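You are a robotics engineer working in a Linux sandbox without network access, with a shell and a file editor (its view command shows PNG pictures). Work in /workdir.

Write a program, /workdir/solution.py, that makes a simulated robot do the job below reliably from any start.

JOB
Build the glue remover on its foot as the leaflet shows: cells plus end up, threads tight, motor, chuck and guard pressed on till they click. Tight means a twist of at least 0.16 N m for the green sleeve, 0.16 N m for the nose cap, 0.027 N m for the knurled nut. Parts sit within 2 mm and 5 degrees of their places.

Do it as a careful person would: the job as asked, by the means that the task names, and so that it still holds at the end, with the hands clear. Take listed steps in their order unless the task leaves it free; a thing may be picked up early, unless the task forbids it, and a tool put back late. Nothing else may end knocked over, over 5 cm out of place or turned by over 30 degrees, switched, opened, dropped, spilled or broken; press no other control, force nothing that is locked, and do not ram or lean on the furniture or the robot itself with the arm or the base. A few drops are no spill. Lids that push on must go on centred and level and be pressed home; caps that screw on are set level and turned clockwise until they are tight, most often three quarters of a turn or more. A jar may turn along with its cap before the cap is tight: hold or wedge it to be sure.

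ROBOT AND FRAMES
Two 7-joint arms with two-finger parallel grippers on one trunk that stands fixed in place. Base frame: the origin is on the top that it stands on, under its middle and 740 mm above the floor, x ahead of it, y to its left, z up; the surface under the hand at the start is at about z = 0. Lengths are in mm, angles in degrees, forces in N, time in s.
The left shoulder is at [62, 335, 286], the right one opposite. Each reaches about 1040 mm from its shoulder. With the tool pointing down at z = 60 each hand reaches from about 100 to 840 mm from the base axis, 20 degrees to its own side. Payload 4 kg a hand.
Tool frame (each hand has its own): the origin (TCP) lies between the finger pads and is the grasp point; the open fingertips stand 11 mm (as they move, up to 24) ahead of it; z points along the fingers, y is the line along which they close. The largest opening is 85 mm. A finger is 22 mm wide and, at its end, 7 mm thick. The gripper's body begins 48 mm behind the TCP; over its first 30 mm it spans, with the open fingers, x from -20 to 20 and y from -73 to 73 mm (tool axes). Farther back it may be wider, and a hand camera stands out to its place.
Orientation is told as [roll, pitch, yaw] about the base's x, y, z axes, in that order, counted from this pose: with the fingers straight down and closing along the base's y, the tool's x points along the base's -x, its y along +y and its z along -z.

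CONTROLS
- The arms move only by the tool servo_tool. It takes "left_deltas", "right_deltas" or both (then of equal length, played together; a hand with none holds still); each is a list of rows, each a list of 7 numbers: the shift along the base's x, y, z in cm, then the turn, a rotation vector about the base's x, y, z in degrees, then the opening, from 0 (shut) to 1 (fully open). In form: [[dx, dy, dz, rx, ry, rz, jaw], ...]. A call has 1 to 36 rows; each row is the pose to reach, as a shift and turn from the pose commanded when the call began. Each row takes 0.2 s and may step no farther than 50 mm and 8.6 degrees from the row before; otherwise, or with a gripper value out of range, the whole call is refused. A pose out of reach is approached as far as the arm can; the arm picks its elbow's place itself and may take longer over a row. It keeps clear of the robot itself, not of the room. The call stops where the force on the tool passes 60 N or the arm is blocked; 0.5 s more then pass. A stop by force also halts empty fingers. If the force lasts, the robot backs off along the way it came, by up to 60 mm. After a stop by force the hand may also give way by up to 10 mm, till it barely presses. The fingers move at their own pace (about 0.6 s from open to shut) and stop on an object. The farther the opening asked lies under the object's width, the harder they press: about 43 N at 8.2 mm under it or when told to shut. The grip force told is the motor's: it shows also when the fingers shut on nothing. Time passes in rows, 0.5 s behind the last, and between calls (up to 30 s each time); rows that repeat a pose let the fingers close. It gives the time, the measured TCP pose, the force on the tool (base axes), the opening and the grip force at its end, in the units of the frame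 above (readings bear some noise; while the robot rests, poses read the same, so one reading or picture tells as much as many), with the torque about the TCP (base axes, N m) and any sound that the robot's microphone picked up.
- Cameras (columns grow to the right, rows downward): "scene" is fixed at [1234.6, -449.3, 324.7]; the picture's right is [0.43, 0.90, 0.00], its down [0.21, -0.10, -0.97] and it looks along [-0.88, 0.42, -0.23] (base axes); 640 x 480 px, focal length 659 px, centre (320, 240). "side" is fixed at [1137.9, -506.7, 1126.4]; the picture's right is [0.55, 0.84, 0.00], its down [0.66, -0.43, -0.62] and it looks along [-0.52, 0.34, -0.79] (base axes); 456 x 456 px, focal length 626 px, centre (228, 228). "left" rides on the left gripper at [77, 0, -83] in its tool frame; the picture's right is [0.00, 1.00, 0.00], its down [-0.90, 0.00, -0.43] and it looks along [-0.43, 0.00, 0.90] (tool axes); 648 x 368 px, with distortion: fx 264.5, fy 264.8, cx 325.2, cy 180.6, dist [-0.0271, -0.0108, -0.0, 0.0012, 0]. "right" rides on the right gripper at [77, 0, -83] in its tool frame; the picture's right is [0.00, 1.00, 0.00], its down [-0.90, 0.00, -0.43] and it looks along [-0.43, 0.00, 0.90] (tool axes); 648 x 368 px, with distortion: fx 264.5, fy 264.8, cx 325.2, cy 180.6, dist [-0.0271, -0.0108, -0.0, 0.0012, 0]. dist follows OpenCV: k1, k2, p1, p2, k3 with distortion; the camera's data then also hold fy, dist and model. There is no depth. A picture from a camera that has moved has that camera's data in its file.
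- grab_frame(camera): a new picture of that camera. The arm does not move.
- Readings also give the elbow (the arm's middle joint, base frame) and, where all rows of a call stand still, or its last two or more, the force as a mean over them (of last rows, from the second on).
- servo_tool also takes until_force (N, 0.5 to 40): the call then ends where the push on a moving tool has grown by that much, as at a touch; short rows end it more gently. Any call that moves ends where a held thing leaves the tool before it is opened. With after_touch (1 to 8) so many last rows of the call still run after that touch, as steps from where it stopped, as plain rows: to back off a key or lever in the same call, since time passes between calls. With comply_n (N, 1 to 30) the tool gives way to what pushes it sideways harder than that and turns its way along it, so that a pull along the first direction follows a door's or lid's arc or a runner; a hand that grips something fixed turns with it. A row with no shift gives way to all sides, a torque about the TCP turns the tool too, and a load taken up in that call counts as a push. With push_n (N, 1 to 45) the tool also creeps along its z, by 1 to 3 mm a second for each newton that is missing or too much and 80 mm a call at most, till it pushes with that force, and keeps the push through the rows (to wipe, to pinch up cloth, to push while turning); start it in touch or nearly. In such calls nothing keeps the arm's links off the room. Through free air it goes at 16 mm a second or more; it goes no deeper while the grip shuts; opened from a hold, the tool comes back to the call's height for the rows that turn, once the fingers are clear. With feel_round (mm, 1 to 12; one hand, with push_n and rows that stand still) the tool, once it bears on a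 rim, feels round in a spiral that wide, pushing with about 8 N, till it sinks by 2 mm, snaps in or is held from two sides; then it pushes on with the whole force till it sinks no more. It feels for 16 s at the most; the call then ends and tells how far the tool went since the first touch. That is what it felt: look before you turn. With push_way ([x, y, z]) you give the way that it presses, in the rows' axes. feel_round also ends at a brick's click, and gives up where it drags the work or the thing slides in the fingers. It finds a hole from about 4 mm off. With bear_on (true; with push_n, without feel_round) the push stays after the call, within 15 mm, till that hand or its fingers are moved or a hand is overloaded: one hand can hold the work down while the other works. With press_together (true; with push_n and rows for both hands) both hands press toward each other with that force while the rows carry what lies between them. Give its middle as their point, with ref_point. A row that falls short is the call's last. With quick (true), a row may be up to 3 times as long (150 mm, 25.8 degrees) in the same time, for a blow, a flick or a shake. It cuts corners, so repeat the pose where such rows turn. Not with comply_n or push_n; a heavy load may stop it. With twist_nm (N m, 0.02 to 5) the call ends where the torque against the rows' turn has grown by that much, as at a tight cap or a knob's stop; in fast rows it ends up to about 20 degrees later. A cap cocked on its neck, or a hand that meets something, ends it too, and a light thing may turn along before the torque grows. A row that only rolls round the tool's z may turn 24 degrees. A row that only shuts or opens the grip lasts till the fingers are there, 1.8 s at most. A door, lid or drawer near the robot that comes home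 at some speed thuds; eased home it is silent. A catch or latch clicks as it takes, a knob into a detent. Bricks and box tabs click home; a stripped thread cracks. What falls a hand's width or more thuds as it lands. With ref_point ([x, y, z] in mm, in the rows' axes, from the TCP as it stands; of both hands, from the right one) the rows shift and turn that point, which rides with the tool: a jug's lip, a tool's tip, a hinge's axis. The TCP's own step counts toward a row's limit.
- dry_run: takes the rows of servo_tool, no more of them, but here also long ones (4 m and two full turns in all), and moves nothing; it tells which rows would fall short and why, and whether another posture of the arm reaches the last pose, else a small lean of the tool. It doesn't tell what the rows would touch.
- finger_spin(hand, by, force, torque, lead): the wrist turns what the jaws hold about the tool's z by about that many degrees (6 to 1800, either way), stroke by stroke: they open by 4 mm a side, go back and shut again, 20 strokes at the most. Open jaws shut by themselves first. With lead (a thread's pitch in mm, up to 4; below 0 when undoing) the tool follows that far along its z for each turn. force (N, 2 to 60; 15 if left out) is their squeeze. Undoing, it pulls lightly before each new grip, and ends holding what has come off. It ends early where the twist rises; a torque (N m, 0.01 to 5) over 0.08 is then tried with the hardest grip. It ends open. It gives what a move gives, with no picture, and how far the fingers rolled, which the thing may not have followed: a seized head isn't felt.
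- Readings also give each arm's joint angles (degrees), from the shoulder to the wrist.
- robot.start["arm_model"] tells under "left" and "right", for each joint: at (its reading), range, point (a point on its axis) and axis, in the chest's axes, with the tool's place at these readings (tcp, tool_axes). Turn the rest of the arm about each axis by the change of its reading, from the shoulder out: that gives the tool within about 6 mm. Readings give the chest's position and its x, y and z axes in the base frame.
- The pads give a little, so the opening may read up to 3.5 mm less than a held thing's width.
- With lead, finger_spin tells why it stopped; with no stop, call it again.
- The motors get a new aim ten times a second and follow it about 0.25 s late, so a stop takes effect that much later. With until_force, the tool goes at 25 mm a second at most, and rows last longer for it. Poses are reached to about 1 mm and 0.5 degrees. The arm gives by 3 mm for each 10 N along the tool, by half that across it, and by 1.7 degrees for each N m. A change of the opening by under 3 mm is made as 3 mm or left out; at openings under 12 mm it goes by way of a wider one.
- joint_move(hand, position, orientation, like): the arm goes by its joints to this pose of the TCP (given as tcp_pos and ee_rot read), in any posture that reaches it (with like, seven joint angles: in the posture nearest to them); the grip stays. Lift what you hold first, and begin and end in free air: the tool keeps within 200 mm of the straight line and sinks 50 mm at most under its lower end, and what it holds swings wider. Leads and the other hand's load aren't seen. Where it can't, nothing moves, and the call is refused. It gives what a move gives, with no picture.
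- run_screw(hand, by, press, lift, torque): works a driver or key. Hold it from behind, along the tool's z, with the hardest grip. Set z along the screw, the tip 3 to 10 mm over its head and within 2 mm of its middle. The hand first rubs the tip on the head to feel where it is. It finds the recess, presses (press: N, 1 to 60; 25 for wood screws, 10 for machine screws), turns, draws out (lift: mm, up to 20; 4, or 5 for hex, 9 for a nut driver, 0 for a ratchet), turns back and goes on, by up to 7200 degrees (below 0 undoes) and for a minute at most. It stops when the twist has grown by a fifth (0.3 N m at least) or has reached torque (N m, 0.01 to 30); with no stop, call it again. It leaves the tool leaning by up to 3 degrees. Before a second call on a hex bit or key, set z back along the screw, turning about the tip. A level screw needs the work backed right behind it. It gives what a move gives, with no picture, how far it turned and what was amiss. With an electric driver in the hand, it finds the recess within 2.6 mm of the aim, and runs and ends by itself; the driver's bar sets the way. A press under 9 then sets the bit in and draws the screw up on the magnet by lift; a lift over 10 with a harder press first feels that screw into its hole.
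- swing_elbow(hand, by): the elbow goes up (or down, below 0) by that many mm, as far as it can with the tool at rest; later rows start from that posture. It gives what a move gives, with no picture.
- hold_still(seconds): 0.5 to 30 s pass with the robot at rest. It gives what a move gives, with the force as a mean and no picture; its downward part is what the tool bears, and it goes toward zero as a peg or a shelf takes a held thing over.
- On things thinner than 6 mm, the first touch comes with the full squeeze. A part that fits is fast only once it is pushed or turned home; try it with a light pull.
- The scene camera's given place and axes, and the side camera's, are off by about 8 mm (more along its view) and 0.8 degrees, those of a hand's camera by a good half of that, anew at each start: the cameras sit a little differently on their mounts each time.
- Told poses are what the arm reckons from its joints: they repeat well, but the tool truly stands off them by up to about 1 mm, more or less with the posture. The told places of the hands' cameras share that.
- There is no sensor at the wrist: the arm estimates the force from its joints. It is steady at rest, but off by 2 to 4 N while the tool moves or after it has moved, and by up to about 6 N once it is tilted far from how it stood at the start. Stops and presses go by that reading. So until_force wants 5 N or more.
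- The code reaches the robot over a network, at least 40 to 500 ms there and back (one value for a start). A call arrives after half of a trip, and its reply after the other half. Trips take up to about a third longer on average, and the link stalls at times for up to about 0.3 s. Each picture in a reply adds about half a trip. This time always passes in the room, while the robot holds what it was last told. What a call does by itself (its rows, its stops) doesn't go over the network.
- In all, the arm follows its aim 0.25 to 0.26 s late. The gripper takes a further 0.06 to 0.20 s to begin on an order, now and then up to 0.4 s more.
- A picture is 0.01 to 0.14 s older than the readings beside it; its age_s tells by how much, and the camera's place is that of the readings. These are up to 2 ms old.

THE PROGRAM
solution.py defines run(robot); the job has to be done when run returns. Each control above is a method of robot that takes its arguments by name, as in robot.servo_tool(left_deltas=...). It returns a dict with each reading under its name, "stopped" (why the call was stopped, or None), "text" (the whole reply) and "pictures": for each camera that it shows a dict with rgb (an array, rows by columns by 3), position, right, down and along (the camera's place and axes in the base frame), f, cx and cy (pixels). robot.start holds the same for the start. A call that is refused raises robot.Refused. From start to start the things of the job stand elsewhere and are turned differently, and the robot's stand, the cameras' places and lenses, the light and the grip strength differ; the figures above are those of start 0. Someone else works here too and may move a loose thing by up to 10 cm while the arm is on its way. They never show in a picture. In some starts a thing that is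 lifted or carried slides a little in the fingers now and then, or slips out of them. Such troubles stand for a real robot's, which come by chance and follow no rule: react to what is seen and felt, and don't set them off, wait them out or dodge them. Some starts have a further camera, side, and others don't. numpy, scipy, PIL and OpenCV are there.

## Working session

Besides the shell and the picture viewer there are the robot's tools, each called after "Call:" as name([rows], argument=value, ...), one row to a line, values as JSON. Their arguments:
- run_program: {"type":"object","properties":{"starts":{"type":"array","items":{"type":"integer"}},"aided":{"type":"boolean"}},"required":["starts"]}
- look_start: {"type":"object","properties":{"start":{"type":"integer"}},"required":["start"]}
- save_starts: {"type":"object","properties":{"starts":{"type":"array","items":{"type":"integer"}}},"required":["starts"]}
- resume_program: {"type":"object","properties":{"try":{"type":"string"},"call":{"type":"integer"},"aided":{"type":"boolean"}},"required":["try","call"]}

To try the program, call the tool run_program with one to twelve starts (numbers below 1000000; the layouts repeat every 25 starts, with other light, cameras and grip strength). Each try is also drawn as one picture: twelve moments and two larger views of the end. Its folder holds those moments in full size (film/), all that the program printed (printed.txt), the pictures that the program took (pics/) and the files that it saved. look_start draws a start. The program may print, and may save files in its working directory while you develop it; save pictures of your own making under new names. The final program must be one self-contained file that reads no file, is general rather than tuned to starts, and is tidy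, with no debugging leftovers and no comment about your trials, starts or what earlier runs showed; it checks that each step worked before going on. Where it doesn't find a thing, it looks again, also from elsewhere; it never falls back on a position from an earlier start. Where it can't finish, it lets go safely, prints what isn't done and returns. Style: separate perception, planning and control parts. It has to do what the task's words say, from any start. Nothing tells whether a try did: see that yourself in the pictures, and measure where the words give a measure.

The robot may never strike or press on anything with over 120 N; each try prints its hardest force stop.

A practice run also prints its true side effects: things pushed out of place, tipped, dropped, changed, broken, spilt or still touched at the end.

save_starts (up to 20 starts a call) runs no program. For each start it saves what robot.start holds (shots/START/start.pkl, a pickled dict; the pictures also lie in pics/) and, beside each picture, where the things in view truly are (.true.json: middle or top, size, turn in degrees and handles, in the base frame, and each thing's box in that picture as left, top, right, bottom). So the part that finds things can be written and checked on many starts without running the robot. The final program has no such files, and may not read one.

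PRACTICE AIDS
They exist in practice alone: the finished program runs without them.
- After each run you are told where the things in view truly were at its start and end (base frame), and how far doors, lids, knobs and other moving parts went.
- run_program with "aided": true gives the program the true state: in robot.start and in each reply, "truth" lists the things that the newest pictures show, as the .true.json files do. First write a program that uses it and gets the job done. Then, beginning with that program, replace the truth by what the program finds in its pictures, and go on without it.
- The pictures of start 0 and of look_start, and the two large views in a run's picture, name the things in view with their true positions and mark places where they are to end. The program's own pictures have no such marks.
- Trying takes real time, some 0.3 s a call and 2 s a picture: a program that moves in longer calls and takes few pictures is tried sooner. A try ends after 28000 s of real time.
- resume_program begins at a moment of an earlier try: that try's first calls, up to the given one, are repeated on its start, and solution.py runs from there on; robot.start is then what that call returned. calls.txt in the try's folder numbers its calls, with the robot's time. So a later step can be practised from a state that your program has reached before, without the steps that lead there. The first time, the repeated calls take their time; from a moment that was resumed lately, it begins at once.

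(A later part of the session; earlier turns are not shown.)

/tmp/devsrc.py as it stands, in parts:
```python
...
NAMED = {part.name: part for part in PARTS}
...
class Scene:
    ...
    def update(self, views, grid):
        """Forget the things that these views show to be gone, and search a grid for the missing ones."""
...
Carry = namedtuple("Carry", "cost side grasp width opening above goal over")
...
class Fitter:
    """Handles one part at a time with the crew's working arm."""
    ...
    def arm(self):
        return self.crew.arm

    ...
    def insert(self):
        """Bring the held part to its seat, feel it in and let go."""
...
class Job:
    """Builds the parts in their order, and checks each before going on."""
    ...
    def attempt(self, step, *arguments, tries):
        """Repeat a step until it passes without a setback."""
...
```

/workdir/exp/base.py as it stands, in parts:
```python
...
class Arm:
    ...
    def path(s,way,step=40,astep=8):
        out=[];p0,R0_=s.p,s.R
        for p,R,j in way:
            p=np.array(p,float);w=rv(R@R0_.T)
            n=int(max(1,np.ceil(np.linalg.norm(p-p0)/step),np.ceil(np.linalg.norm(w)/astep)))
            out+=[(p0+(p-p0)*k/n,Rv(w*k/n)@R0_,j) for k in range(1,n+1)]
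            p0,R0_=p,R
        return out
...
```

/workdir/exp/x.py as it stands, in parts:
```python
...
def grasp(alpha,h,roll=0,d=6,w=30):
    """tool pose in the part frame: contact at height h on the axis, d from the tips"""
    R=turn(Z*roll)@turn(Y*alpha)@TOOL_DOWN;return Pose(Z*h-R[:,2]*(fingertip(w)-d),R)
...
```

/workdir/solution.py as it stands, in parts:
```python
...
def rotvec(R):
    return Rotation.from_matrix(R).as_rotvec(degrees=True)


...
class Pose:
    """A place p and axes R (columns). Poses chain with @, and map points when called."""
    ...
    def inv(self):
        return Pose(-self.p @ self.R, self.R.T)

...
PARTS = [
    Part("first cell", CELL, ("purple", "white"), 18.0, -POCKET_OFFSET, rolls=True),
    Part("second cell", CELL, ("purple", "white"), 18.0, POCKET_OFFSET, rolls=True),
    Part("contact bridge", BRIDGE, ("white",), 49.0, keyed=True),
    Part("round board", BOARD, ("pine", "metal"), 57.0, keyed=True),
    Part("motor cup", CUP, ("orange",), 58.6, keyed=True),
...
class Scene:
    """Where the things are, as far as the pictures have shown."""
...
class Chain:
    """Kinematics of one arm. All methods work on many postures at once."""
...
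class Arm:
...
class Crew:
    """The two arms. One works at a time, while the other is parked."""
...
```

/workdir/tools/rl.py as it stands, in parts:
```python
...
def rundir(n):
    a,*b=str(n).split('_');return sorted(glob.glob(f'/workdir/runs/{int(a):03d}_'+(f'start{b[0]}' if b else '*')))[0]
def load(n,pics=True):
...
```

```bash
cd /workdir && cat src/80_looking.py src/85_handling.py
```

```text
# ======================================================================================
# Control: both arms, getting about and looking
# ======================================================================================

class Crew:
    """The two arms. One works at a time, while the other is parked."""

    SURVEY = [(-280, -130), (0, -130), (280, -130), (280, 110), (0, 110), (-280, 110)]
    OUTSKIRTS = [(x, y) for x in (-520, -330, -110, 110, 330, 520) for y in (-260, -30, 200)]

    def __init__(self, robot):
        self.arms = {side: Arm(robot, side) for side in ("left", "right")}
        views = [arm.view_of(robot.start["pictures"][side]) for side, arm in self.arms.items()]
        self.scene = Scene([View(robot.start["pictures"]["scene"]), *views],
                           [arm.chain.shoulder for arm in self.arms.values()])
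        if self.scene.foot is None:
            raise Setback("the foot is not in sight")
        self.parking = {arm: parking_posture(arm.chain, self.scene.walls()) for arm in self.arms.values()}
        self.arm = self.main = max(self.arms.values(), key=self._elbow_room)

    def _elbow_room(self, arm):
        normal, offset = self.scene.walls()[0]
        shoulder = arm.chain.shoulder
        return min(offset - normal @ shoulder, 400) - abs(norm((self.scene.foot.p - shoulder)[:2]) - 470)

    def other(self, arm):
        return self.arms["left" if arm.side == "right" else "right"]

    # ---- getting about

    def obstacles(self, arm, but=None, parked=True):
        other = self.other(arm)
        points = [pose(shape.points) for shape, pose in self.scene.things(but)]
        if not self.scene.loose and self.scene.block is None:
            points.append(plan_grid(self.scene.foot, (-400, -300), (400, 300))[::8, ::8].reshape(-1, 3) + Z * 50)
        return Obstacles(arm.chain, self.scene.walls(), balls_of(other.chain, self.parking[other] if parked else other.q),
                         np.vstack(points))

    def workers(self, but=None):
        """Both arms as the planner needs them; a change of arms costs extra."""
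        return [Worker(arm.side, self.obstacles(arm, but), arm.q, 1.5 * (arm is not self.main) + 0.5 * (arm is not self.arm))
                for arm in (self.main, self.other(self.main))]

    def rise(self, load=None):
        """Lift the hand straight up until it is clear of the things."""
        arm, obstacles = self.arm, self.obstacles(self.arm)
        for _ in range(6):
            if obstacles.arm_gap(arm.q, load=load)[0] >= min(5.0, obstacles.arm_gap(arm.q, with_hand=False)[0]):
                break
            arm.move(arm.aim.shifted(Z * 35), step=12)

    def go(self, postures, load=None):
        """Move to the first of these postures that there is a way to."""
        self.rise(load)
        obstacles = self.obstacles(self.arm, parked=False)
        for q in postures[:5]:
            route = obstacles.route(self.arm.q, q, load)
            if route is not None:
                return self.arm.follow(route)
        raise Setback("the %s arm finds no way there" % self.arm.side)

    def park(self, arm):
        if np.abs(arm.q - self.parking[arm])[:6].max() > 8:
            working, self.arm = self.arm, arm
            self.go([np.r_[self.parking[arm][:6], arm.q[6].clip(-120, 120)]])
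            self.arm = working

    def use(self, side):
        """Make this the working arm, and give it."""
        arm = self.arms[side]
        self.park(self.other(arm))
        self.arm = arm
        if arm.foot is None:
            self.calibrate(arm)
        self.scene.rebase(arm.foot)
        return arm

    # ---- looking

    def view_options(self, arm, target, distance, slant, earlier=(), but=None, along=None):
        """Ranked postures for a clear view of the target, unlike the earlier ones, best along a line."""
        options = []
        for stretch in (1.0, 1.25, 1.6):
            poses, directions = viewpoints(arm.camera, target, distance * stretch)
            costs = np.abs(np.degrees(np.arccos(-directions[:, 2].clip(-1, 1))) - slant) / 30 + 3 * (stretch - 1)
            for view in earlier:
                costs += 3 * np.maximum(0, 1 - norm(directions - unit(target - view.camera.p)) / 0.75)
            if along is not None:
                costs += 2 * np.maximum(0, 0.5 - np.abs(directions @ along))
            sight = target - directions[:, None] * np.linspace(12, distance, 30)[:, None]
            for shape, pose in self.scene.things(but):
                costs += 4 * shape.contains(pose.local(sight)).any(1)
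            options += rated_postures(self.obstacles(arm), arm.q, poses, costs)
            if options and min(cost for cost, _ in options) < 2.5:
                break
        return sorted(options, key=lambda option: option[0])

    def observe(self, *aim, **details):
        """A picture as view_options describes it, by the working arm if that can get a good one."""
        options = self.view_options(self.arm, *aim, **details)
        if self.arm.foot is not None and (not options or options[0][0] > 4):
            other = self.other(self.arm)
            others = self.view_options(other, *aim, **details)
            if others and (not options or others[0][0] + (0.5 if other is self.main else 2.5) < options[0][0]):
                self.use(other.side)
                options = self.view_options(self.arm, *aim, **details)
        if self.arm.opening < 60:
            self.rise()
            self.arm.grip(Arm.OPEN)
        self.go([q for _, q in options])
        return self.arm.look()

    def calibrate(self, arm):
        """Learn how the camera sits on the hand and where the foot is, from the foot's screws."""
        scene, views, sightings = self.scene, [], []
        for count, (distance, slant) in enumerate([(300, 0), (185, 25), (185, 25), (185, 25), (185, 42), (185, 25)] * 2):
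            view = self.observe(scene.foot(Z * 32), distance, slant, views[1:][-2:])
            views.append(view)
            tower = scene.tower()[1:]
            score, seen = fit_foot_freely(view, scene.foot, tower)
            if score < 0.4:
                continue
            sightings += [(view, index, pixel) for index, pixel in screw_pixels(view, seen, tower)]
            if len(sightings) >= 3:
                arm.mount, foot, miss = solve_mount(sightings, scene.foot)
                view.camera = view.told @ arm.mount
                if self.other(arm).foot is None:
                    scene.foot = foot
                if count >= 5 and len(sightings) >= 18 and miss < 0.6:
                    arm.foot = foot
                    return
        raise Setback("the %s camera could not be checked against the foot" % arm.side)

    def overviews(self, places, distance, slant):
        """Pictures of these places on the table, as far as the arms can get them."""
        for place in places:
            try:
                yield place, self.observe(place, distance, slant)
            except Setback as setback:
                print("No picture of one place:", setback)

    def survey(self):
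        """Look over the whole table."""
        scene = self.scene
        views = [view for _, view in self.overviews([scene.foot([x, y, 0]) for x, y in self.SURVEY], 330, 0)]
        score, leaflet = search_leaflet(views, scene.foot)
        if score > 0.7:
            scene.leaflet = leaflet
        scene.update(views, scene.whole_grid())

    def examine(self, part):
        """Look closely at a loose part, until its pose is sure. Tells whether it was there."""
        scene, views = self.scene, []
        for _ in range(7):
            believed = scene.loose[part]
            target, along = believed(part.shape.middle), believed.axis if way_of(believed) == "side" else None
            views.append(self.observe(target, 165, 25 if along is None and len(views) < 2 else 42, views, part, along))
            if len(views) < 2:
                continue
            scene.forget(part)
            if scene.search(part, views, scene.grid_round(target, 70), believed) > scene.SURE:
                if scene.tell_ends(part, views) > 0.06 or len(views) >= 4:
                    scene.update(views, scene.grid_round(target, 150))
                    scene.sharpen_round(part, views)
                    return part in scene.loose
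            elif part not in scene.loose or len(views) >= 3:
                scene.rule_out(part, believed)
                if scene.search(part, views[-1:], scene.grid_round(target, 150)) < scene.SURE:
                    break
                views = views[-1:]
        scene.forget(part)
        return False

    def find(self, part):
        """Find a loose part and take its exact pose; search the table if it isn't where it was."""
        scene = self.scene
        if part in scene.loose and self.examine(part):
            return
        last = scene.last_seen.get(part, scene.foot.p) * [1, 1, 0]
        for places, distance, slant in (([last], 300, 0),
                                        ([scene.foot([x, y, 0]) for x, y in self.SURVEY], 300, 0),
                                        ([scene.foot([x, y, 0]) for x, y in self.OUTSKIRTS], 230, 25)):
            for place, view in self.overviews(sorted(places, key=lambda p: norm(p - last)), distance, slant):
                scene.update([view], scene.grid_round(place, distance))
                if part in scene.loose and self.examine(part):
                    return
        scene.ruled_out.clear()
        raise Setback("the %s is nowhere to be seen" % part.name)

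    def inspect(self, part):
        """Measure a part on the tower from two sides, and forget it if it isn't there."""
        scene, views, heights = self.scene, [], part.heights
        for _ in range(4):
            target = scene.built[part](Z * max(part.height - 15, part.height / 2))
            view = self.observe(target, 150 + part.shape.reach, 42, views, part)
            view.camera = view.camera.shifted(-scene.misplacement(view, part, [(part.shape, scene.built[part])]))
            views.append(view)
            if len(views) >= 2:
                score, pose = scene.measure(part, views, np.arange(heights.seat, heights.caught + 3, 2.5))
                if score > (0.1 if part.radius < 3 else 0.25):
                    scene.built[part] = pose
                    return True
        scene.forget(part)
        return False
# ======================================================================================
# Control: taking, placing and fastening parts
# ======================================================================================

class Fitter:
    """Handles one part at a time with the crew's working arm."""

    def __init__(self, crew):
        self.crew, self.scene = crew, crew.scene
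        self.part = self.held = self.carry = self.origin = None

    @property
    def arm(self):
        return self.crew.arm

    @property
    def load(self):
        return np.r_[self.held(self.part.shape.middle), self.part.shape.reach]

    def _grips(self, width):
        return max(width - 4.0, 1.0) < self.arm.width < width + 2.0

    def _approach(self, tool):
        """Move down to a pose in free air."""
        stopped = self.arm.move(tool, step=5, until_force=9)
        if stopped and norm(self.arm.pose.p - tool.p) > 3:
            raise Setback("the hand was stopped on its way down: %s" % stopped)

    def take(self, part, carry):
        """Pick a part up as planned, and learn how it sits in the fingers."""
        arm, scene = self.crew.use(carry.side), self.scene
        self.crew.go([carry.above])
        arm.grip(carry.opening[0])
        pose = scene.pose_of(part)
        others = scene.near(pose.p, part)
        self._approach((pose @ carry.grasp).shifted(Z * 22))
        view, wobble = arm.look(), 1.0 * (part.stand is not None)
        pose = refine([view], part.shape, pose, [1.2, 1.2, 0.4, wobble, wobble, 1.0 * (way_of(pose) == "side")], others=others)
        if rating([view], part.shape, pose, others) < (0.05 if part.radius < 3 else 0.17):
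            raise Setback("the %s is no longer where it was" % part.name)
        tool = pose @ carry.grasp
        if carry.opening[0] < carry.width + 10:
            arm.move(tool.shifted(Z * 18))
            arm.align(np.zeros(3), tool.p)
            tool = arm.aim.shifted(Z * (tool.p - arm.pose.p)[2])
        if arm.move(tool, step=3, until_force=7):
            if arm.pose.p[2] > tool.p[2] + 2.0:
                raise Setback("the fingers met something above the %s" % part.name)
            arm.move(arm.aim.shifted(Z * 0.7))
        arm.grip(0)
        if not self._grips(carry.width):
            arm.grip(carry.opening[0])
            raise Setback("the fingers shut to %.1f mm on the %s" % (arm.width, part.name))
        self.part, self.carry, self.origin = part, carry, (pose, part in scene.built)
        self.held = fit_gripped(arm.look(), part, pose, others)
        scene.forget(part)
        arm.move(arm.aim.shifted(Z * 8), step=2)
        arm.move(arm.aim.shifted(Z * (arm.chain.pose(carry.above).p - arm.aim.p)[2]), step=12)
        self._check_hold()

    def _check_hold(self, view=None):
        """Make sure that the part is still in the fingers, and with a picture, where."""
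        if not self._grips(self.carry.width):
            part, self.part = self.part, None
            self.scene.last_seen[part] = self.arm.pose.p
            raise Setback("the %s slipped out of the fingers" % part.name)
        if view is not None:
            self.held = fit_held(view, self.part, self.held)

    def _let_go(self, opening):
        part, self.part = self.part, None
        self.arm.grip(opening)
        self.arm.move(self.arm.aim.shifted(Z * 30), step=6)
        return part

    def set_down(self, pose, over, opening, on_tower=False):
        """Put the held part down at a pose, coming from the posture over."""
        arm, part = self.arm, self.part
        self.crew.go([over], self.load)
        self._check_hold(arm.look())
        self._approach((pose @ self.held.inv()).shifted(Z * 5))
        arm.sink(9, 1.0, 5)
        self._check_hold()
        placed = pose.shifted((arm.pose(self.held.p) - pose.p) * [1, 1, 0])
        self._let_go(opening)
        (self.scene.built if on_tower else self.scene.loose)[part] = placed

    def insert(self):
        """Bring the held part to its seat, feel it in and let go."""
        arm, scene, part, carry, heights = self.arm, self.scene, self.part, self.carry, self.part.heights
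        turned = upright((0, 0, 0), carry.goal.yaw - scene.seat(part, 0).yaw)
        top = scene.tower_top()
        self.crew.go([carry.over], self.load)
        arm.snapped = False
        for _ in range(4):
            self._check_hold()
            arm.move(scene.seat(part, top + 22) @ turned @ self.held.inv(), step=8, rest=1)
            view = arm.look()
            self._check_hold(view)
            error = scene.misplacement(view, others=[(part.shape, view.tool @ self.held)])
            seat = (scene.seat(part, heights.lodged) @ turned).shifted(error)
            if self.crew.obstacles(arm).hand_gap([seat.shifted(Z * 2 - error) @ self.held.inv()],
                                                 hand_boxes(carry.width, carry.width)) <= 0:
                raise Setback("the %s has slid too far in the fingers" % part.name)
            self._approach(seat.shifted(Z * (top + 4 - heights.lodged)) @ self.held.inv())
            if self._feel_in(seat):
                self._let_go(carry.opening[1])
                scene.built[part] = scene.seat(part, heights.lodged) @ turned
                return
        raise Setback("the %s doesn't go in" % part.name)

    def _feel_in(self, seat):
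        """Lower the held part along its seat's axis, past whatever it catches on. Tells whether it got in."""
        arm, part, heights = self.arm, self.part, self.part.heights

        def height():
            self._check_hold()
            return arm.pose(self.held.p)[2] - seat.p[2] + heights.lodged

        if height() > heights.entry + 7:
            arm.align(self.held.p, seat.p)
            arm.sink(height() - heights.entry - 3, 4.0, 6)
        arm.align(self.held.p, seat.p)
        rest_force = arm.force[2]
        for _ in range(6):
            arm.sink(height() - heights.seat + 3, 1.0 if height() < heights.seat + 22 else 2.0, 6)
            touched = height()
            arm.push(rest_force + 8)
            if part.keyed and height() > max(heights.caught, touched - 1.5):
                about = arm.pose(self.held.p)
                arm.push(rest_force + 7, [arm.aim.turned(turn(Z * angle), about) for angle in (2, 4, 2, 0, -2, -4, -2, 0, 0)])
            if height() > max(heights.caught, touched - 1.5):
                arm.push(rest_force + 9, feel_round=2.5)
            if height() < heights.caught:
                return True
            if height() > touched - 1.5:
                break
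        arm.move(arm.aim.shifted(Z * (self.scene.tower_top() + 8 - height())), step=3)
        return False

    def recover(self):
        """After a setback: put back what the hand holds, and clear the hand."""
        if self.part is not None:
            try:
                self._check_hold()
                self.set_down(self.origin[0], self.carry.above, self.carry.opening[0], self.origin[1])
            except Setback as setback:
                print("While putting a part back:", setback)
        if self.part is not None:
            self.arm.sink(400, 5.0, 6)
            self.scene.last_seen[self._let_go(self.carry.opening[0])] = self.arm.pose.p
        self.crew.rise()

    def _stand_over(self, part, tips, width, opening, elbow_room):
        """Bring the upright hand to a built part, the fingertips at a height on it. Gives the tool's pose there."""
        scene, pose = self.scene, self.scene.built[part]
        p = pose(Z * tips) + Z * fingertip(width)
        poses = [Pose(p, turn(Z * yaw) @ TOOL_DOWN) for yaw in range(0, 360, 30)]
        choice = plan_stand(poses, scene.tower_top() + 30 - p[2] + fingertip(width), self.crew.workers(), elbow_room)
        if choice is None:
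            raise Setback("no arm reaches the %s from above" % part.name)
        side, index, posture = choice
        arm = self.crew.use(side)
        self.crew.go([posture])
        arm.grip(opening)
        tool = Pose(scene.built[part](Z * tips) + Z * fingertip(width), poses[index].R)
        tool = tool.shifted(scene.misplacement(arm.look()))
        self._approach(tool.shifted(Z * 5))
        arm.align(np.zeros(3), tool.p)
        return tool

    def click(self, part):
        """Press on a built part with the fingertips, ever harder, until it snaps in."""
        height, opening = part.fastening
        if self.arm.snapped:
            return
        tool = self._stand_over(part, height, opening, opening, 40)
        arm, path = self.arm, []
        arm.snapped, rest_force = False, arm.force[2]
        if not arm.sink(12, 1.0, 5) and not arm.snapped:
            raise Setback("the fingertips didn't meet the %s" % part.name)
        while not arm.snapped and arm.force[2] - rest_force < 50 and len(path) < 24:
            path.append(arm.aim)
            if arm.play([arm.aim.shifted((tool.p - arm.pose.p) * [0.7, 0.7, 0] - Z * 2.0)] * 3):
                break
        arm.play(path[::-2] + [tool.shifted(Z * lift) for lift in (4, 15, 30)])

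    def screw(self, part):
        """Run a built part down its thread and tighten it. Tells whether the torque was reached."""
        thread = part.fastening
        tool = self._stand_over(part, thread.tips, 2 * part.radius, 2 * part.radius + 12, 90)
        arm, stops = self.arm, 0
        arm.sink(arm.pose.p[2] - tool.p[2], 2.0, 8)
        for _ in range(6):
            _, tight = arm.spin(540, thread)
            stops = stops + 1 if tight else 0
            if stops == 2:
                break
        arm.move(arm.aim.shifted(Z * 30), step=6)
        return stops == 2
```

```bash
cd /workdir && cat src/90_job.py exp/log.py tools/dev.py tools/build.py tools/rl.py tools/ed.py
```

```text
# ======================================================================================
# The job
# ======================================================================================

class Job:
    """Builds the parts in their order, and checks each before going on."""

    SETBACKS_A_PART = 7
    TOWER_ROOM = 92.0

    def __init__(self, robot):
        self.robot, self.done = robot, []
        self.crew = Crew(robot)
        self.scene, self.fitter = self.crew.scene, Fitter(self.crew)

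    def attempt(self, step, *arguments, tries):
        """Repeat a step until it passes without a setback."""
        for _ in range(tries):
            try:
                return step(*arguments)
            except (Setback, self.robot.Refused) as setback:
                print("Setback:", setback)
                self.fitter.recover()
        raise Setback("too many setbacks")

    def work(self):
        self.attempt(self.crew.use, self.crew.main.side, tries=3)
        self.attempt(self.crew.survey, tries=2)
        self.attempt(self.clear_round_foot, tries=4)
        while len(self.done) < len(PARTS):
            self.attempt(self.build_next, tries=self.SETBACKS_A_PART)

    def clear_round_foot(self):
        """Move late parts away from the foot, where the growing tower would keep the hand from them."""
        def crowds(part):
            return part in self.scene.loose and not part.stand \
                and norm((self.scene.loose[part](part.shape.middle) - self.scene.foot.p)[:2]) < self.TOWER_ROOM

        for part in PARTS[PARTS.index(NAMED["motor"]):]:
            if crowds(part) and self.crew.examine(part) and crowds(part):
                self.move_aside(part)

    def move_aside(self, part):
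        carry = plan_set_down(self.scene, part, self.crew.workers(part))
        if carry is not None:
            self.fitter.take(part, carry)
            self.fitter.set_down(carry.goal, carry.over, carry.opening[1])
        return carry is not None

    def place(self, part):
        """Bring a part to its seat, by way of a handier spot if need be."""
        for detours in range(4):
            if part not in self.scene.built:
                self.crew.find(part)
            patient = detours == 0 and part not in self.scene.built and not part.stand
            carry, to_seat = plan_toward_seat(self.scene, part, self.crew.workers(part), patient)
            if carry is None:
                self.make_room(part)
                continue
            self.fitter.take(part, carry)
            if to_seat:
                return self.fitter.insert()
            self.fitter.set_down(carry.goal, carry.over, carry.opening[1])
        raise Setback("the %s can't be brought to its seat" % part.name)

    def make_room(self, part):
        """Move the nearest loose neighbour of a part away."""
        centre = self.scene.pose_of(part)(part.shape.middle)
        gaps = {other: norm(pose(other.shape.points) - centre).min() - part.shape.reach
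                for other, pose in self.scene.loose.items() if other is not part and not other.stand}
        for other in sorted(gaps, key=gaps.get):
            if gaps[other] < 40 and self.crew.examine(other) and self.move_aside(other):
                return
        raise Setback("there is no way to take hold of the %s" % part.name)

    def sits(self, part, highest):
        """Whether a built part was seen level and centred, and no higher than this."""
        if part not in self.scene.built:
            return False
        pose, seat = self.scene.built[part], self.scene.foot @ Pose([part.offset, 0, highest])
        return pose.p[2] < seat.p[2] and norm((pose.p - seat.p)[:2]) < 2.0 and angle_between(pose.axis, Z) < 3.5

    def lodged(self, part):
        return self.sits(part, part.heights.caught + 0.7 if part.fastening else part.heights.seat + 1.2)

    def build_next(self):
        part, crew, fitter = PARTS[len(self.done)], self.crew, self.fitter
        if not (part in self.scene.built and crew.inspect(part) and self.lodged(part)):
            self.place(part)
            if not (crew.inspect(part) and self.lodged(part)):
                raise Setback("the %s doesn't sit right" % part.name)
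        if isinstance(part.fastening, Click):
            fitter.click(part)
            snapped = crew.arm.snapped
            if not (crew.inspect(part) and self.sits(part, part.heights.seat + (1.5 if snapped else 0.4))):
                raise Setback("the %s hasn't clicked home" % part.name)
        elif isinstance(part.fastening, Thread):
            tight = fitter.screw(part)
            if not (crew.inspect(part) and tight and self.sits(part, part.heights.seat + 1.0)):
                raise Setback("the %s isn't screwed down tight" % part.name)
        self.done.append(part)

    def stand_clear(self):
        self.fitter.recover()
        self.crew.arm.grip(Arm.OPEN)
        self.crew.park(self.crew.arm)


def run(robot):
    job = None
    try:
        job = Job(robot)
        job.work()
    except (Setback, robot.Refused) as setback:
        print("Giving up:", setback)
    if job is not None:
        try:
            job.stand_clear()
        except (Setback, robot.Refused) as setback:
            print("The arm could not be parked:", setback)
    left = PARTS[len(job.done) if job else 0:]
    print("Not built: " + ", ".join(part.name for part in left) if left else "The glue remover is built.")
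class Logged:
    def __init__(s,robot):
        s._r=robot;s.start=robot.start;s.Refused=robot.Refused;s._n=0
        if 'right_tcp_pos' not in s.start: s.start={**s.start,**robot.hold_still(seconds=.5)}
        if not {'left','right','scene'}<=set(s.start.get('pictures',{})):
            s.start=dict(s.start);s.start['pictures']={c:robot.grab_frame(camera=c)['pictures'][c] for c in('left','right','scene')}
        s._f=open('log.pkl','wb');s._dump('start',{},robot.start,0)
    def _dump(s,name,kw,o,dt):
        import pickle
        o=dict(o);o['pictures']={c:{**p,'rgb':cv2.imencode('.png',p['rgb'])[1]} for c,p in o.get('pictures',{}).items()}
        pickle.dump((s._n,name,kw,o,dt),s._f);s._f.flush()
    def __getattr__(s,name):
        fn=getattr(s._r,name)
        def call(**kw):
            import time
            t=time.time();o=s.last=fn(**kw);s._n+=1;s._dump(name,kw,o,time.time()-t);return o
        return call
import sys,time;sys.path.insert(0,'/workdir/tools')
from rl import *
import build
open('/tmp/devsrc.py','w').write(build.source())
exec(compile(build.source(),'/tmp/devsrc.py','exec'))
M0=Pose([0.52,5.79,4.9],turn([-0.21,0.13,-0.13]))
def tool_of(o,h): return Pose(o[h+'_tcp_pos'],Rotation.from_euler('xyz',o[h+'_ee_rot'],degrees=True).as_matrix()@TOOL_DOWN)
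def views_of(n,h='right',mount=M0):
    V=[];last=None
    for k,name,kw,o,dt in load(n):
        if h+'_tcp_pos' in o: last=o
        if k and h in o['pictures']:
            v=View(o['pictures'][h],mount,tool_of(last,h),last[h+'_grip_width']);v.call=k;v.truth=o.get('truth');V.append(v)
    return V
def draw(v,items,centre=None,half=None,px=380,gam=.75,label='',others=()):
    if centre is None: centre=items[0][1](items[0][0].middle)
    half=half or items[0][0].reach*1.25
    c=v.project(np.array(centre,float));s=px/2/(half*v.scale(centre))
    A=np.array([[s,0,px/2-s*c[0]],[0,s,px/2-s*c[1]]])
    im=cv2.warpAffine(v.rgb,A,(px,px),flags=cv2.INTER_CUBIC);im=(255*(im.clip(0,255)/255)**gam).astype(np.uint8)[...,::-1].copy()
    for sh,po in items:
        _,u,n,w=outline_in(v,sh,po,others)
        for a in u@A[:,:2].T+A[:,2]: cv2.circle(im,(int(a[0]*16),int(a[1]*16)),14,(0,0,255),-1,cv2.LINE_AA,4)
    cv2.putText(im,label,(3,14),0,.45,(0,255,255),1);return im
def save(ims,cols,f='/workdir/v/a.png'):
    ims=list(ims)
    while len(ims)%cols: ims.append(ims[0]*0)
    cv2.imwrite(f,np.vstack([np.hstack(ims[i:i+cols]) for i in range(0,len(ims),cols)]))
def lie(shape,c,yaw):
    R=turn(Z*yaw)@turn(Y*90);return Pose(np.array(c,float)-R@shape.middle,R)
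SH={'purple cell':'CELL','contact bridge':'BRIDGE','round board':'BOARD','motor cup':'CUP','steel rod':'ROD','silver motor':'MOTOR','green sleeve':'SLEEVE','nose cap':'CAP','brass chuck':'CHUCK','knurled nut':'NUT','rod guard':'GUARD','parts block':'BLOCK'}
def true_pose(t):
    s=globals()[SH[t['name']]]
    if t['tilt']>45: return s,lie(s,t['centre'],t['yaw']-(90 if t['name']=='rod guard' else 0))
    return s,upright([*t['centre'][:2],t['foot_top_z'][0]],t['yaw'])
def start_of(i):
    import pickle;return pickle.load(open(f'/workdir/shots/{i}/start.pkl','rb'))
def start_views(s):
    return {c:View(p,None,*((tool_of(s,c),85.) if c in('left','right') else ())) for c,p in s['pictures'].items()}
def all_views(n,mounts={}):
    """hand views of a run, with .call .truth .side"""
    L=load(n);s=L[0][3];V=[];last={h:s for h in('left','right')}
    mat={h:mat_tint(s['pictures'][h]['rgb']) for h in last};cam={h:tool_of(s,h).inv()@View(s['pictures'][h]).told for h in last}
    for k,name,kw,o,dt in L[1:]:
        for h in last:
            if h+'_tcp_pos' in o: last[h]=o
            if h in o['pictures']:
                v=View(o['pictures'][h],mounts.get(h),None,last[h][h+'_grip_width'],mat[h]);v.tool=v.told@cam[h].inv();v.call=k;v.truth=o.get('truth');v.side=h;V.append(v)
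    return V
def data(n):
    import pickle
    tags,m,leaf=pickle.load(open(rundir(n)+'/meta.pkl','rb'));tags=dict(tags);V=all_views(n,{h:Pose(*m[h][:2]) for h in m})
    for v in V: v.tag=tags.get(v.call,'cal')
    return V,Pose(*next(m[h][2] for h in m if m[h][2])),Pose(*leaf)
DATA=['29_3','29_17']+['30_%d'%i for i in(0,2,5,6,7,9,12,13,15,18,20)]
NM=dict(zip(['purple cell','purple cell','contact bridge','round board','motor cup','silver motor','green sleeve','nose cap','brass chuck','steel rod','knurled nut','rod guard'],PARTS))
def tpose(t):
    if t['name']=='parts block': return BLOCK,upright([*t['centre'][:2],0],t['yaw'])
    p=NM[t['name']];side=45<t['tilt']<135;z=t['centre'][2]-p.radius if side else t['foot_top_z'][0]
    z=0 if z<2 else PLATE_TOP if 12<z<15 else z
    return p.shape,p.resting('side' if side else 'up' if t['tilt']<90 else 'down',[*t['centre'][:2],z],t['yaw']-90*(t['name']=='rod guard' and side))
def remount(n):
    import pickle,json,os
    f=rundir(n)+'/meta.pkl';tags,m,leaf=pickle.load(open(f,'rb'));V=[v for v in all_views(n) if v.call not in dict(tags)]
    for h in m:
        if not m[h][2]: continue
        F=Pose(*m[h][2]);S=[]
        for v in V:
            if v.side==h: v.camera=v.told@Pose(*m[h][:2]);r,q=settle([v],FOOT,F,[4,4,4,1,1,1]);S+=[(v,*e) for e in screw_pixels(v,q)]
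        a,b,e=solve_mount(S,F);print(n,h,len(S),a,rotvec(a.R),b,round(e,2));m[h]=(a.p,a.R,(b.p,b.R))
    pickle.dump((tags,m,leaf),open(f,'wb'))
def scene_of(F,Lf):
    S=Scene.__new__(Scene);S.foot,S.leaflet,S.block,S.loose,S.built,S.ruled_out,S.last_seen=F,Lf,None,{},{},[],{};S.posts=[(POST,Pose(p)) for p in([0,0,0],[60,330,0],[60,-330,0])];return S
import sys,glob
# build.py [extra files...]: src + extras -> solution.py
def source(extra=()): return '\n\n\n'.join(open(f).read().strip('\n') for f in sorted(glob.glob('/workdir/src/*.py'))+list(extra))+'\n'
if __name__=='__main__':
    s=source(sys.argv[1:]);compile(s,'solution.py','exec');open('/workdir/solution.py','w').write(s);print(len(s.split('\n')),'lines')
import pickle,cv2,glob,numpy as np
np.set_printoptions(precision=2,suppress=True,linewidth=170)
def rundir(n):
    a,*b=str(n).split('_');return sorted(glob.glob(f'/workdir/runs/{int(a):03d}_'+(f'start{b[0]}' if b else '*')))[0]
def load(n,pics=True):
    out=[]
    with open(rundir(n)+'/log.pkl','rb') as f:
        while True:
            try: e=pickle.load(f)
            except Exception: break
            if pics:
                for p in e[3].get('pictures',{}).values(): p['rgb']=cv2.imdecode(p['rgb'],1)
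            out.append(e)
    return out
def sub(f,*pairs):
    f='/workdir/'+f;s=open(f).read()
    for a,b in zip(pairs[::2],pairs[1::2]):
        assert a in s,(f,a);s=s.replace(a,b)
    open(f,'w').write(s)
```

```bash
cd /workdir && cat > exp/trace.py <<'EOF'
import time as _time, pickle as _pickle, traceback as _tb, builtins as _b, base64 as _b64
RESUME = globals().get('RESUME')
_T = {'f': None, 'depth': 0, 'robot': None}
def _fmt(a):
    if isinstance(a, Part): return a.name
    if isinstance(a, Pose): return '%r/ax%s/y%.1f' % (a, np.round(a.axis, 3).tolist(), a.yaw)
    if isinstance(a, Carry): return 'Carry(%.2f %s w%.1f open%s grasp%s goal%s above%s over%s)' % (a.cost, a.side, a.width, np.round(a.opening,1).tolist(), _fmt(a.grasp), _fmt(a.goal), np.round(a.above).astype(int).tolist(), np.round(a.over).astype(int).tolist())
    if isinstance(a, (float, np.floating)): return '%.2f' % a
    if isinstance(a, np.ndarray): return str(np.round(a, 2).tolist()) if a.size < 9 else 'arr%s' % (a.shape,)
    if isinstance(a, tuple) and len(a) < 5 and not isinstance(a, Worker): return '(' + ', '.join(map(_fmt, a)) + ')'
    if isinstance(a, (list, tuple)): return '[%d]' % len(a)
    if isinstance(a, (str, int, bool, np.bool_, np.integer)) or a is None: return str(a)
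    if isinstance(a, Arm): return a.side
    return ''
def _note(*a):
    r = _T['robot']
    _T['f'].write('%4d %6.0f %s%s\n' % (r._n, r._clock, '  ' * _T['depth'], ' '.join(map(str, a)))); _T['f'].flush()
def print(*a):
    _note('PRINT', *a); _b.print('[%d]' % _T['robot']._n, *a)
def _trace(owner, name, enter=True, after=None):
    fn = owner[name] if isinstance(owner, dict) else getattr(owner, name)
    def w(*a, **k):
        head = '%s(%s)' % (name, ', '.join(filter(None, [_fmt(x) for x in a] + ['%s=%s' % (n, _fmt(x)) for n, x in k.items()])))
        if enter: _note('>', head)
        _T['depth'] += 1; t = _time.process_time()
        try: o = fn(*a, **k)
        finally: _T['depth'] -= 1
        t = _time.process_time() - t
        extra = after(a, o) if after else ''
        if not enter or o is not None or extra: _note('<' if enter else '=', name if enter else head, '->', _fmt(o), extra, '[%.1fs]' % t if t > 1.5 else '')
        return o
    if isinstance(owner, dict): owner[name] = w
    else: setattr(owner, name, w)
def _arm(a, o):
    m = a[0]; return 'tcp%r F%s w%.1f %s' % (m.pose, np.round(m.force, 1).tolist(), m.width, m.reply.get('heard') or '')
def _loose(a, o):
    s = a[0].scene; return '\n' + '\n'.join('              %s %s' % (p.name, _fmt(q)) for p, q in s.loose.items()) + '\n              block %s leaflet %s' % (_fmt(s.block), _fmt(s.leaflet))
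for n in ('build_next', 'clear_round_foot', 'move_aside', 'place', 'make_room', 'stand_clear'): _trace(Job, n)
for n in ('set_down', 'insert', '_feel_in', 'recover', '_stand_over', 'click', 'screw'): _trace(Fitter, n)
_trace(Fitter, 'take', after=lambda a, o: 'held ' + _fmt(a[0].held) + ' planned ' + _fmt(a[2].grasp.inv()))
_trace(Crew, 'calibrate', after=lambda a, o: 'mount %s %s foot %s' % (a[1].mount, _fmt(rotvec(a[1].mount.R)), _fmt(a[1].foot)))
_trace(Crew, 'survey', after=_loose)
_trace(Crew, 'examine', after=lambda a, o: _fmt(a[0].scene.loose.get(a[1])))
_trace(Crew, 'inspect', after=lambda a, o: _fmt(a[0].scene.foot.inv() @ a[0].scene.built[a[1]]) if o else '')
_trace(Crew, 'find')
for n in ('tell_ends', 'misplacement', 'measure', 'rule_out'): _trace(Scene, n, False)
_trace(Scene, 'search', False, lambda a, o: _fmt(a[0].loose.get(a[1])))
for n in ('play', 'spin', 'joint_move'): _trace(Arm, n, False, _arm)
_trace(Arm, 'look', False)
for n in ('plan_toward_seat', 'plan_stand', 'fit_gripped', 'fit_held', 'fit_foot_freely'): _trace(globals(), n, False)
def _pack(x):
    if isinstance(x, Pose): return ('#pose', x.p.tolist(), x.R.tolist())
    if isinstance(x, Part): return ('#part', x.name)
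    if isinstance(x, Shape): return ('#shape', next(k for k, v in globals().items() if v is x))
    if isinstance(x, np.ndarray): return ('#arr', x.tolist(), str(x.dtype))
    if isinstance(x, dict): return ('#dict', [(_pack(k), _pack(v)) for k, v in x.items()])
    if isinstance(x, (list, tuple, set)): return ('#' + type(x).__name__, [_pack(v) for v in x])
    return x.item() if isinstance(x, np.generic) else x
def _unpack(x):
    if not isinstance(x, tuple): return x
    k = x[0]
    if k == '#pose': return Pose(x[1], x[2])
    if k == '#part': return NAMED[x[1]]
    if k == '#shape': return globals()[x[1]]
    if k == '#arr': return np.array(x[1], x[2])
    if k == '#dict': return {_unpack(a): _unpack(b) for a, b in x[1]}
    return {'#list': list, '#tuple': tuple, '#set': set}[k](_unpack(v) for v in x[1])
def _state(job):
    c = job.crew
    return _pack({'scene': vars(job.scene), 'done': job.done, 'main': c.main.side, 'arm': c.arm.side,
                  'arms': {s: {k: v for k, v in vars(a).items() if k not in ('robot', 'chain', 'reply')} for s, a in c.arms.items()},
                  'parking': {a.side: q for a, q in c.parking.items()},
                  'start': {k: _T['robot'].start[k] for k in ('arm_model', 'chest position', 'chest axes')}})
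def _restore(robot, state):
    s = _unpack(state); job = Job.__new__(Job); c = Crew.__new__(Crew); c.scene = Scene.__new__(Scene); vars(c.scene).update(s['scene'])
    if robot is not None and hasattr(robot, '_r'): robot.start = {**robot.start, **s['start']}
    c.arms = {}
    for side, v in s['arms'].items():
        a = c.arms[side] = Arm.__new__(Arm); vars(a).update(v); a.robot = robot; a.chain = Chain(s['start'], side)
    c.parking = {c.arms[k]: q for k, q in s['parking'].items()}; c.main, c.arm = c.arms[s['main']], c.arms[s['arm']]
    job.robot, job.done, job.crew, job.scene, job.fitter = robot, s['done'], c, c.scene, Fitter(c)
    return job
_build_next = Job.build_next
def _saving(job):
    with open('states.pkl', 'ab') as f: _pickle.dump((_T['robot']._n, len(job.done), _state(job)), f)
    _note('=====', PARTS[len(job.done)].name)
    return _build_next(job)
Job.build_next = _saving
_run = run
def run(robot):
    global Job
    robot = _T['robot'] = Logged(robot); _T['f'] = open('trace.txt', 'w')
    if RESUME:
        robot._n = RESUME[0]; job = _restore(robot, RESUME[1]); cls = Job
        def work():
            while len(job.done) < RESUME[2]: job.attempt(job.build_next, tries=cls.SETBACKS_A_PART)
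        job.work = work; Job = lambda robot: job
    try: _run(robot)
    except Exception:
        _note(_tb.format_exc()); _b.print(_tb.format_exc()[-900:])
    _b.print('clock %.0f calls %d cpu %.0f' % (robot._clock, robot._n, _time.process_time()))
EOF
cat > exp/log.py <<'EOF'
class Logged:
    def __init__(s,robot):
        s._r=robot;s.start=robot.start;s.Refused=robot.Refused;s._n=0;s._clock=0.
        s._f=open('log.pkl','wb');s._dump('start',{},robot.start,0)
    def _dump(s,name,kw,o,dt):
        import pickle
        o=dict(o);o['pictures']={c:{**p,'rgb':cv2.imencode('.png',p['rgb'])[1]} for c,p in o.get('pictures',{}).items()}
        pickle.dump((s._n,name,kw,o,dt),s._f);s._f.flush()
    def __getattr__(s,name):
        fn=getattr(s._r,name)
        def call(**kw):
            import time
            t=time.time();s._n+=1;o=s.last=fn(**kw);s._clock=o.get('clock',s._clock);s._dump(name,kw,o,time.time()-t);return o
        return call
EOF
cat > tools/b.sh <<'EOF'
#!/bin/sh
# dev build; with args RUN PARTINDEX [UNTIL] [NTH]: embeds the state saved there and prints the call to resume from
cd /workdir
if [ -n "$1" ]; then python3 - "$@" <<'PY'
import sys,pickle;sys.path.insert(0,'tools')
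from rl import rundir
d=rundir(sys.argv[1]);f=open(d+'/states.pkl','rb');S=[]
while True:
    try:S.append(pickle.load(f))
    except EOFError:break
n,k,s=[e for e in S if e[1]==int(sys.argv[2])][int(sys.argv[4]) if len(sys.argv)>4 else 0]
open('/tmp/resume.py','w').write('RESUME=%r\n'%((n,s,int(sys.argv[3]) if len(sys.argv)>3 else 12),));print(d,'call',n)
PY
python3 tools/build.py /tmp/resume.py exp/log.py exp/trace.py
else python3 tools/build.py exp/log.py exp/trace.py; fi
EOF
chmod +x tools/b.sh; tools/b.sh; python3 -m pyflakes solution.py 2>&1 | head; OMP_NUM_THREADS=1 python3 -c "
import time;t=time.time();import solution;print(time.time()-t)"; df -h /workdir | tail -1; du -sh runs; ls runs | tail -3
```

```text
2353 lines
python3.13: No module named pyflakes
0.5361340045928955
/dev/vda        252G  2.2G   80G   3% /
622M	runs
030_start6
030_start7
030_start9
```

```bash
cd /workdir && cat > tools/names.py <<'EOF'
import ast,sys,builtins,symtable,re
src=open(sys.argv[1] if len(sys.argv)>1 else '/workdir/solution.py').read();t=symtable.symtable(src,'s','exec')
top={s.get_name() for s in t.get_symbols() if s.is_assigned() or s.is_imported() or s.is_namespace()}|set(dir(builtins))
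def walk(t):
    for s in t.get_symbols():
        if s.is_global() and s.is_referenced() and s.get_name() not in top: print('undefined',s.get_name(),t.get_name(),t.get_lineno())
    for c in t.get_children(): walk(c)
walk(t)
tree=ast.parse(src)
for n in ast.walk(tree):
    names=[n.name] if isinstance(n,(ast.FunctionDef,ast.ClassDef)) else [x.id for x in n.targets if isinstance(x,ast.Name) and x.id.isupper()] if isinstance(n,ast.Assign) else []
    for k in names:
        if not k.startswith('__') and len(re.findall(r'\b'+k+r'\b',src))<2: print('unused',k)
EOF
python3 tools/names.py
```

```text
(no output)
```

Call:
run_program(starts=[0,2,7], aided=true)

```text
start 0: the program ran to its end; ended at 1332 s after 566 calls; force stops 0; side effects: none; picture: runs/031_start0/film.png
truly, at the start (base frame, mm): purple cell middle [349.0, 24.0, 18.0], turned -151.0 degrees; purple cell middle [306.0, -209.0, 18.0], turned 15.0 degrees; contact bridge middle [88.0, 158.0, 8.0], turned 36.0 degrees; round board middle [549.0, -14.0, 27.0], turned -11.0 degrees; motor cup middle [152.0, -142.0, 8.0], turned -91.0 degrees; steel rod middle [706.0, -43.0, 28.0], turned -11.0 degrees; silver motor middle [424.0, -105.0, 14.0], turned -158.0 degrees; green sleeve middle [218.0, -68.0, 23.0], turned -100.0 degrees; nose cap middle [317.0, 134.0, 10.0], turned -33.0 degrees; brass chuck middle [749.0, -109.0, 6.0], turned 58.0 degrees; knurled nut middle [332.0, 71.0, 6.0], turned 109.0 degrees; rod guard middle [446.0, 48.0, 10.0], turned -21.0 degrees; leaflet middle [426.0, 291.0, 133.0], turned 2.0 degrees; parts block middle [623.0, -28.0, 13.0], turned -11.0 degrees
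truly, at the end (base frame, mm): purple cell middle [391.0, -35.0, 36.0], turned -151.0 degrees; purple cell middle [410.0, -35.0, 36.0], turned 45.0 degrees; contact bridge middle [400.0, -35.0, 57.0], turned 0.0 degrees; round board middle [401.0, -35.0, 59.0], turned -1.0 degrees; motor cup middle [400.0, -34.0, 66.0], turned -180.0 degrees; steel rod middle [400.0, -110.0, 1.0], turned -41.0 degrees; silver motor middle [400.0, -34.0, 95.0], turned -78.0 degrees; green sleeve middle [400.0, -35.0, 61.0], turned -60.0 degrees; nose cap middle [400.0, -35.0, 104.0], turned -65.0 degrees; brass chuck middle [400.0, -34.0, 126.0], turned -37.0 degrees; knurled nut middle [332.0, 71.0, 6.0], turned 109.0 degrees; rod guard middle [446.0, 48.0, 10.0], turned -21.0 degrees
solution.py:1695: UserWarning: Gimbal lock detected. Setting third angle to zero since it is not possible to uniquely determine all angles.
  self.joint_move(route[0])
[499] Setback: the steel rod doesn't sit right
[523] Setback: there is no way to take hold of the steel rod
[529] Setback: there is no way to take hold of the steel rod
[534] Setback: there is no way to take hold of the steel rod
[543] Setback: there is no way to take hold of the steel rod
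[552] Setback: there is no way to take hold of the steel rod
[563] Setback: there is no way to take hold of the steel rod
[563] Giving up: too many setbacks
[566] Not built: steel rod, knurled nut, rod guard
clock 1332 calls 566 cpu 127

start 2: the program ran to its end; ended at 1681 s after 672 calls; force stops 0; side effects: none; picture: runs/031_start2/film.png
truly, at the start (base frame, mm): purple cell middle [402.0, -129.0, 18.0], turned 99.0 degrees; purple cell middle [165.0, -38.0, 18.0], turned -143.0 degrees; contact bridge middle [468.0, 75.0, 8.0], turned 134.0 degrees; round board middle [644.0, -23.0, 27.0], turned -5.0 degrees; motor cup middle [175.0, 101.0, 8.0], turned 144.0 degrees; steel rod middle [803.0, -36.0, 28.0], turned -5.0 degrees; silver motor middle [591.0, 95.0, 14.0], turned -25.0 degrees; green sleeve middle [337.0, -33.0, 23.0], turned -11.0 degrees; nose cap middle [587.0, -256.0, 10.0], turned -84.0 degrees; brass chuck middle [540.0, -165.0, 6.0], turned -144.0 degrees; knurled nut middle [798.0, -147.0, 6.0], turned 139.0 degrees; rod guard middle [551.0, 17.0, 10.0], turned 82.0 degrees; leaflet middle [604.0, 247.0, 133.0], turned 1.0 degrees; parts block middle [719.0, -29.0, 13.0], turned -5.0 degrees
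truly, at the end (base frame, mm): purple cell middle [509.0, -35.0, 36.0], turned 128.0 degrees; purple cell middle [490.0, -34.0, 36.0], turned -171.0 degrees; contact bridge middle [500.0, -35.0, 57.0], turned 174.0 degrees; round board middle [500.0, -35.0, 59.0], turned -7.0 degrees; motor cup middle [500.0, -35.0, 67.0], turned 171.0 degrees; steel rod middle [500.0, -35.0, 149.0], turned -178.0 degrees; silver motor middle [500.0, -35.0, 95.0], turned -115.0 degrees; green sleeve middle [500.0, -35.0, 61.0], turned -179.0 degrees; nose cap middle [500.0, -35.0, 104.0], turned -54.0 degrees; brass chuck middle [500.0, -35.0, 126.0], turned -19.0 degrees; knurled nut middle [500.0, -35.0, 136.0], turned 13.0 degrees; rod guard middle [429.0, -273.0, 10.0], turned 60.0 degrees
solution.py:1695: UserWarning: Gimbal lock detected. Setting third angle to zero since it is not possible to uniquely determine all angles.
  self.joint_move(route[0])
[538] Setback: the knurled nut isn't screwed down tight
[560] Setback: the knurled nut isn't screwed down tight
[582] Setback: the knurled nut isn't screwed down tight
[604] Setback: the knurled nut isn't screwed down tight
[626] Setback: the knurled nut isn't screwed down tight
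[648] Setback: the knurled nut isn't screwed down tight
[670] Setback: the knurled nut isn't screwed down tight
[670] Giving up: too many setbacks
[672] Not built: knurled nut, rod guard
clock 1681 calls 672 cpu 117

start 7: the program ran to its end; ended at 1664 s after 668 calls; force stops 10, the hardest at 74 N; side effects: none; picture: runs/031_start7/film.png
truly, at the start (base frame, mm): purple cell middle [410.0, -62.0, 18.0], turned 116.0 degrees; purple cell middle [456.0, 177.0, 18.0], turned 45.0 degrees; contact bridge middle [257.0, 26.0, 8.0], turned 144.0 degrees; round board middle [221.0, -57.0, 27.0], turned -87.0 degrees; motor cup middle [394.0, 338.0, 8.0], turned 23.0 degrees; steel rod middle [229.0, -216.0, 28.0], turned -87.0 degrees; silver motor middle [321.0, 153.0, 14.0], turned -14.0 degrees; green sleeve middle [258.0, 235.0, 23.0], turned -83.0 degrees; nose cap middle [304.0, -279.0, 10.0], turned -175.0 degrees; brass chuck middle [190.0, -232.0, 6.0], turned 77.0 degrees; knurled nut middle [381.0, -252.0, 6.0], turned -179.0 degrees; rod guard middle [365.0, 43.0, 10.0], turned -177.0 degrees; leaflet middle [620.0, 147.0, 133.0], turned -85.0 degrees; parts block middle [224.0, -132.0, 13.0], turned -87.0 degrees
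truly, at the end (base frame, mm): purple cell middle [315.0, 40.0, 36.0], turned 122.0 degrees; purple cell middle [315.0, 59.0, 36.0], turned 46.0 degrees; contact bridge middle [413.0, 41.0, 22.0], turned -90.0 degrees; round board middle [412.0, 42.0, 15.0], turned -95.0 degrees; motor cup middle [410.0, 44.0, 8.0], turned -95.0 degrees; steel rod middle [229.0, -217.0, 28.0], turned -87.0 degrees; silver motor middle [316.0, 48.0, 82.0], turned 86.0 degrees; green sleeve middle [258.0, 235.0, 23.0], turned -83.0 degrees; nose cap middle [304.0, -279.0, 10.0], turned -175.0 degrees; brass chuck middle [190.0, -232.0, 6.0], turned 77.0 degrees; knurled nut middle [381.0, -252.0, 6.0], turned -179.0 degrees; rod guard middle [549.0, 277.0, 10.0], turned -88.0 degrees
measured one
[352] No picture of one place: the left arm finds no way there
[358] No picture of one place: the left arm was stopped on its way: stopped (left hand): the force on the tool passed its limit at 71 N (the readings are from after the stop); the commanded pose is now the measured one
[358] Setback: the motor is nowhere to be seen
[433] Setback: the motor doesn't sit right
[507] No picture of one place: the left arm finds no way there
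[513] No picture of one place: the left arm was stopped on its way: stopped (left hand): the force on the tool passed its limit at 67 N (the readings are from after the stop); the commanded pose is now the measured one
[513] Setback: the motor is nowhere to be seen
[587] No picture of one place: the left arm was stopped on its way: stopped (left hand): the force on the tool passed its limit at 72 N (the readings are from after the stop); the commanded pose is now the measured one
[588] No picture of one place: the left arm was stopped on its way: stopped (left hand): the force on the tool passed its limit at 74 N (the readings are from after the stop); the commanded pose is now the measured one
[589] No picture of one place: the left arm was stopped on its way: stopped (left hand): the force on the tool passed its limit at 67 N (the readings are from after the stop); the commanded pose is now the measured one
[589] Setback: the motor is nowhere to be seen
[645] No picture of one place: the left arm was stopped on its way: stopped (left hand): the force on the tool passed its limit at 60 N (the readings are from after the stop); the commanded pose is now the measured one
[649] No picture of one place: the left arm was stopped on its way: stopped (left hand): the force on the tool passed its limit at 71 N (the readings are from after the stop); the commanded pose is now the measured one
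[655] No picture of one place: the left arm was stopped on its way: stopped (left hand): the force on the tool passed its limit at 69 N (the readings are from after the stop); the commanded pose is now the measured one
[663] No picture of one place: the left arm was stopped on its way: stopped (left hand): the force on the tool passed its limit at 73 N (the readings are from after the stop); the commanded pose is now the measured one
[665] Setback: the motor is nowhere to be seen
[665] Giving up: too many setbacks
[668] Not built: motor, green sleeve, nose cap, brass chuck, steel rod, knurled nut, rod guard
clock 1664 calls 668 cpu 205
```

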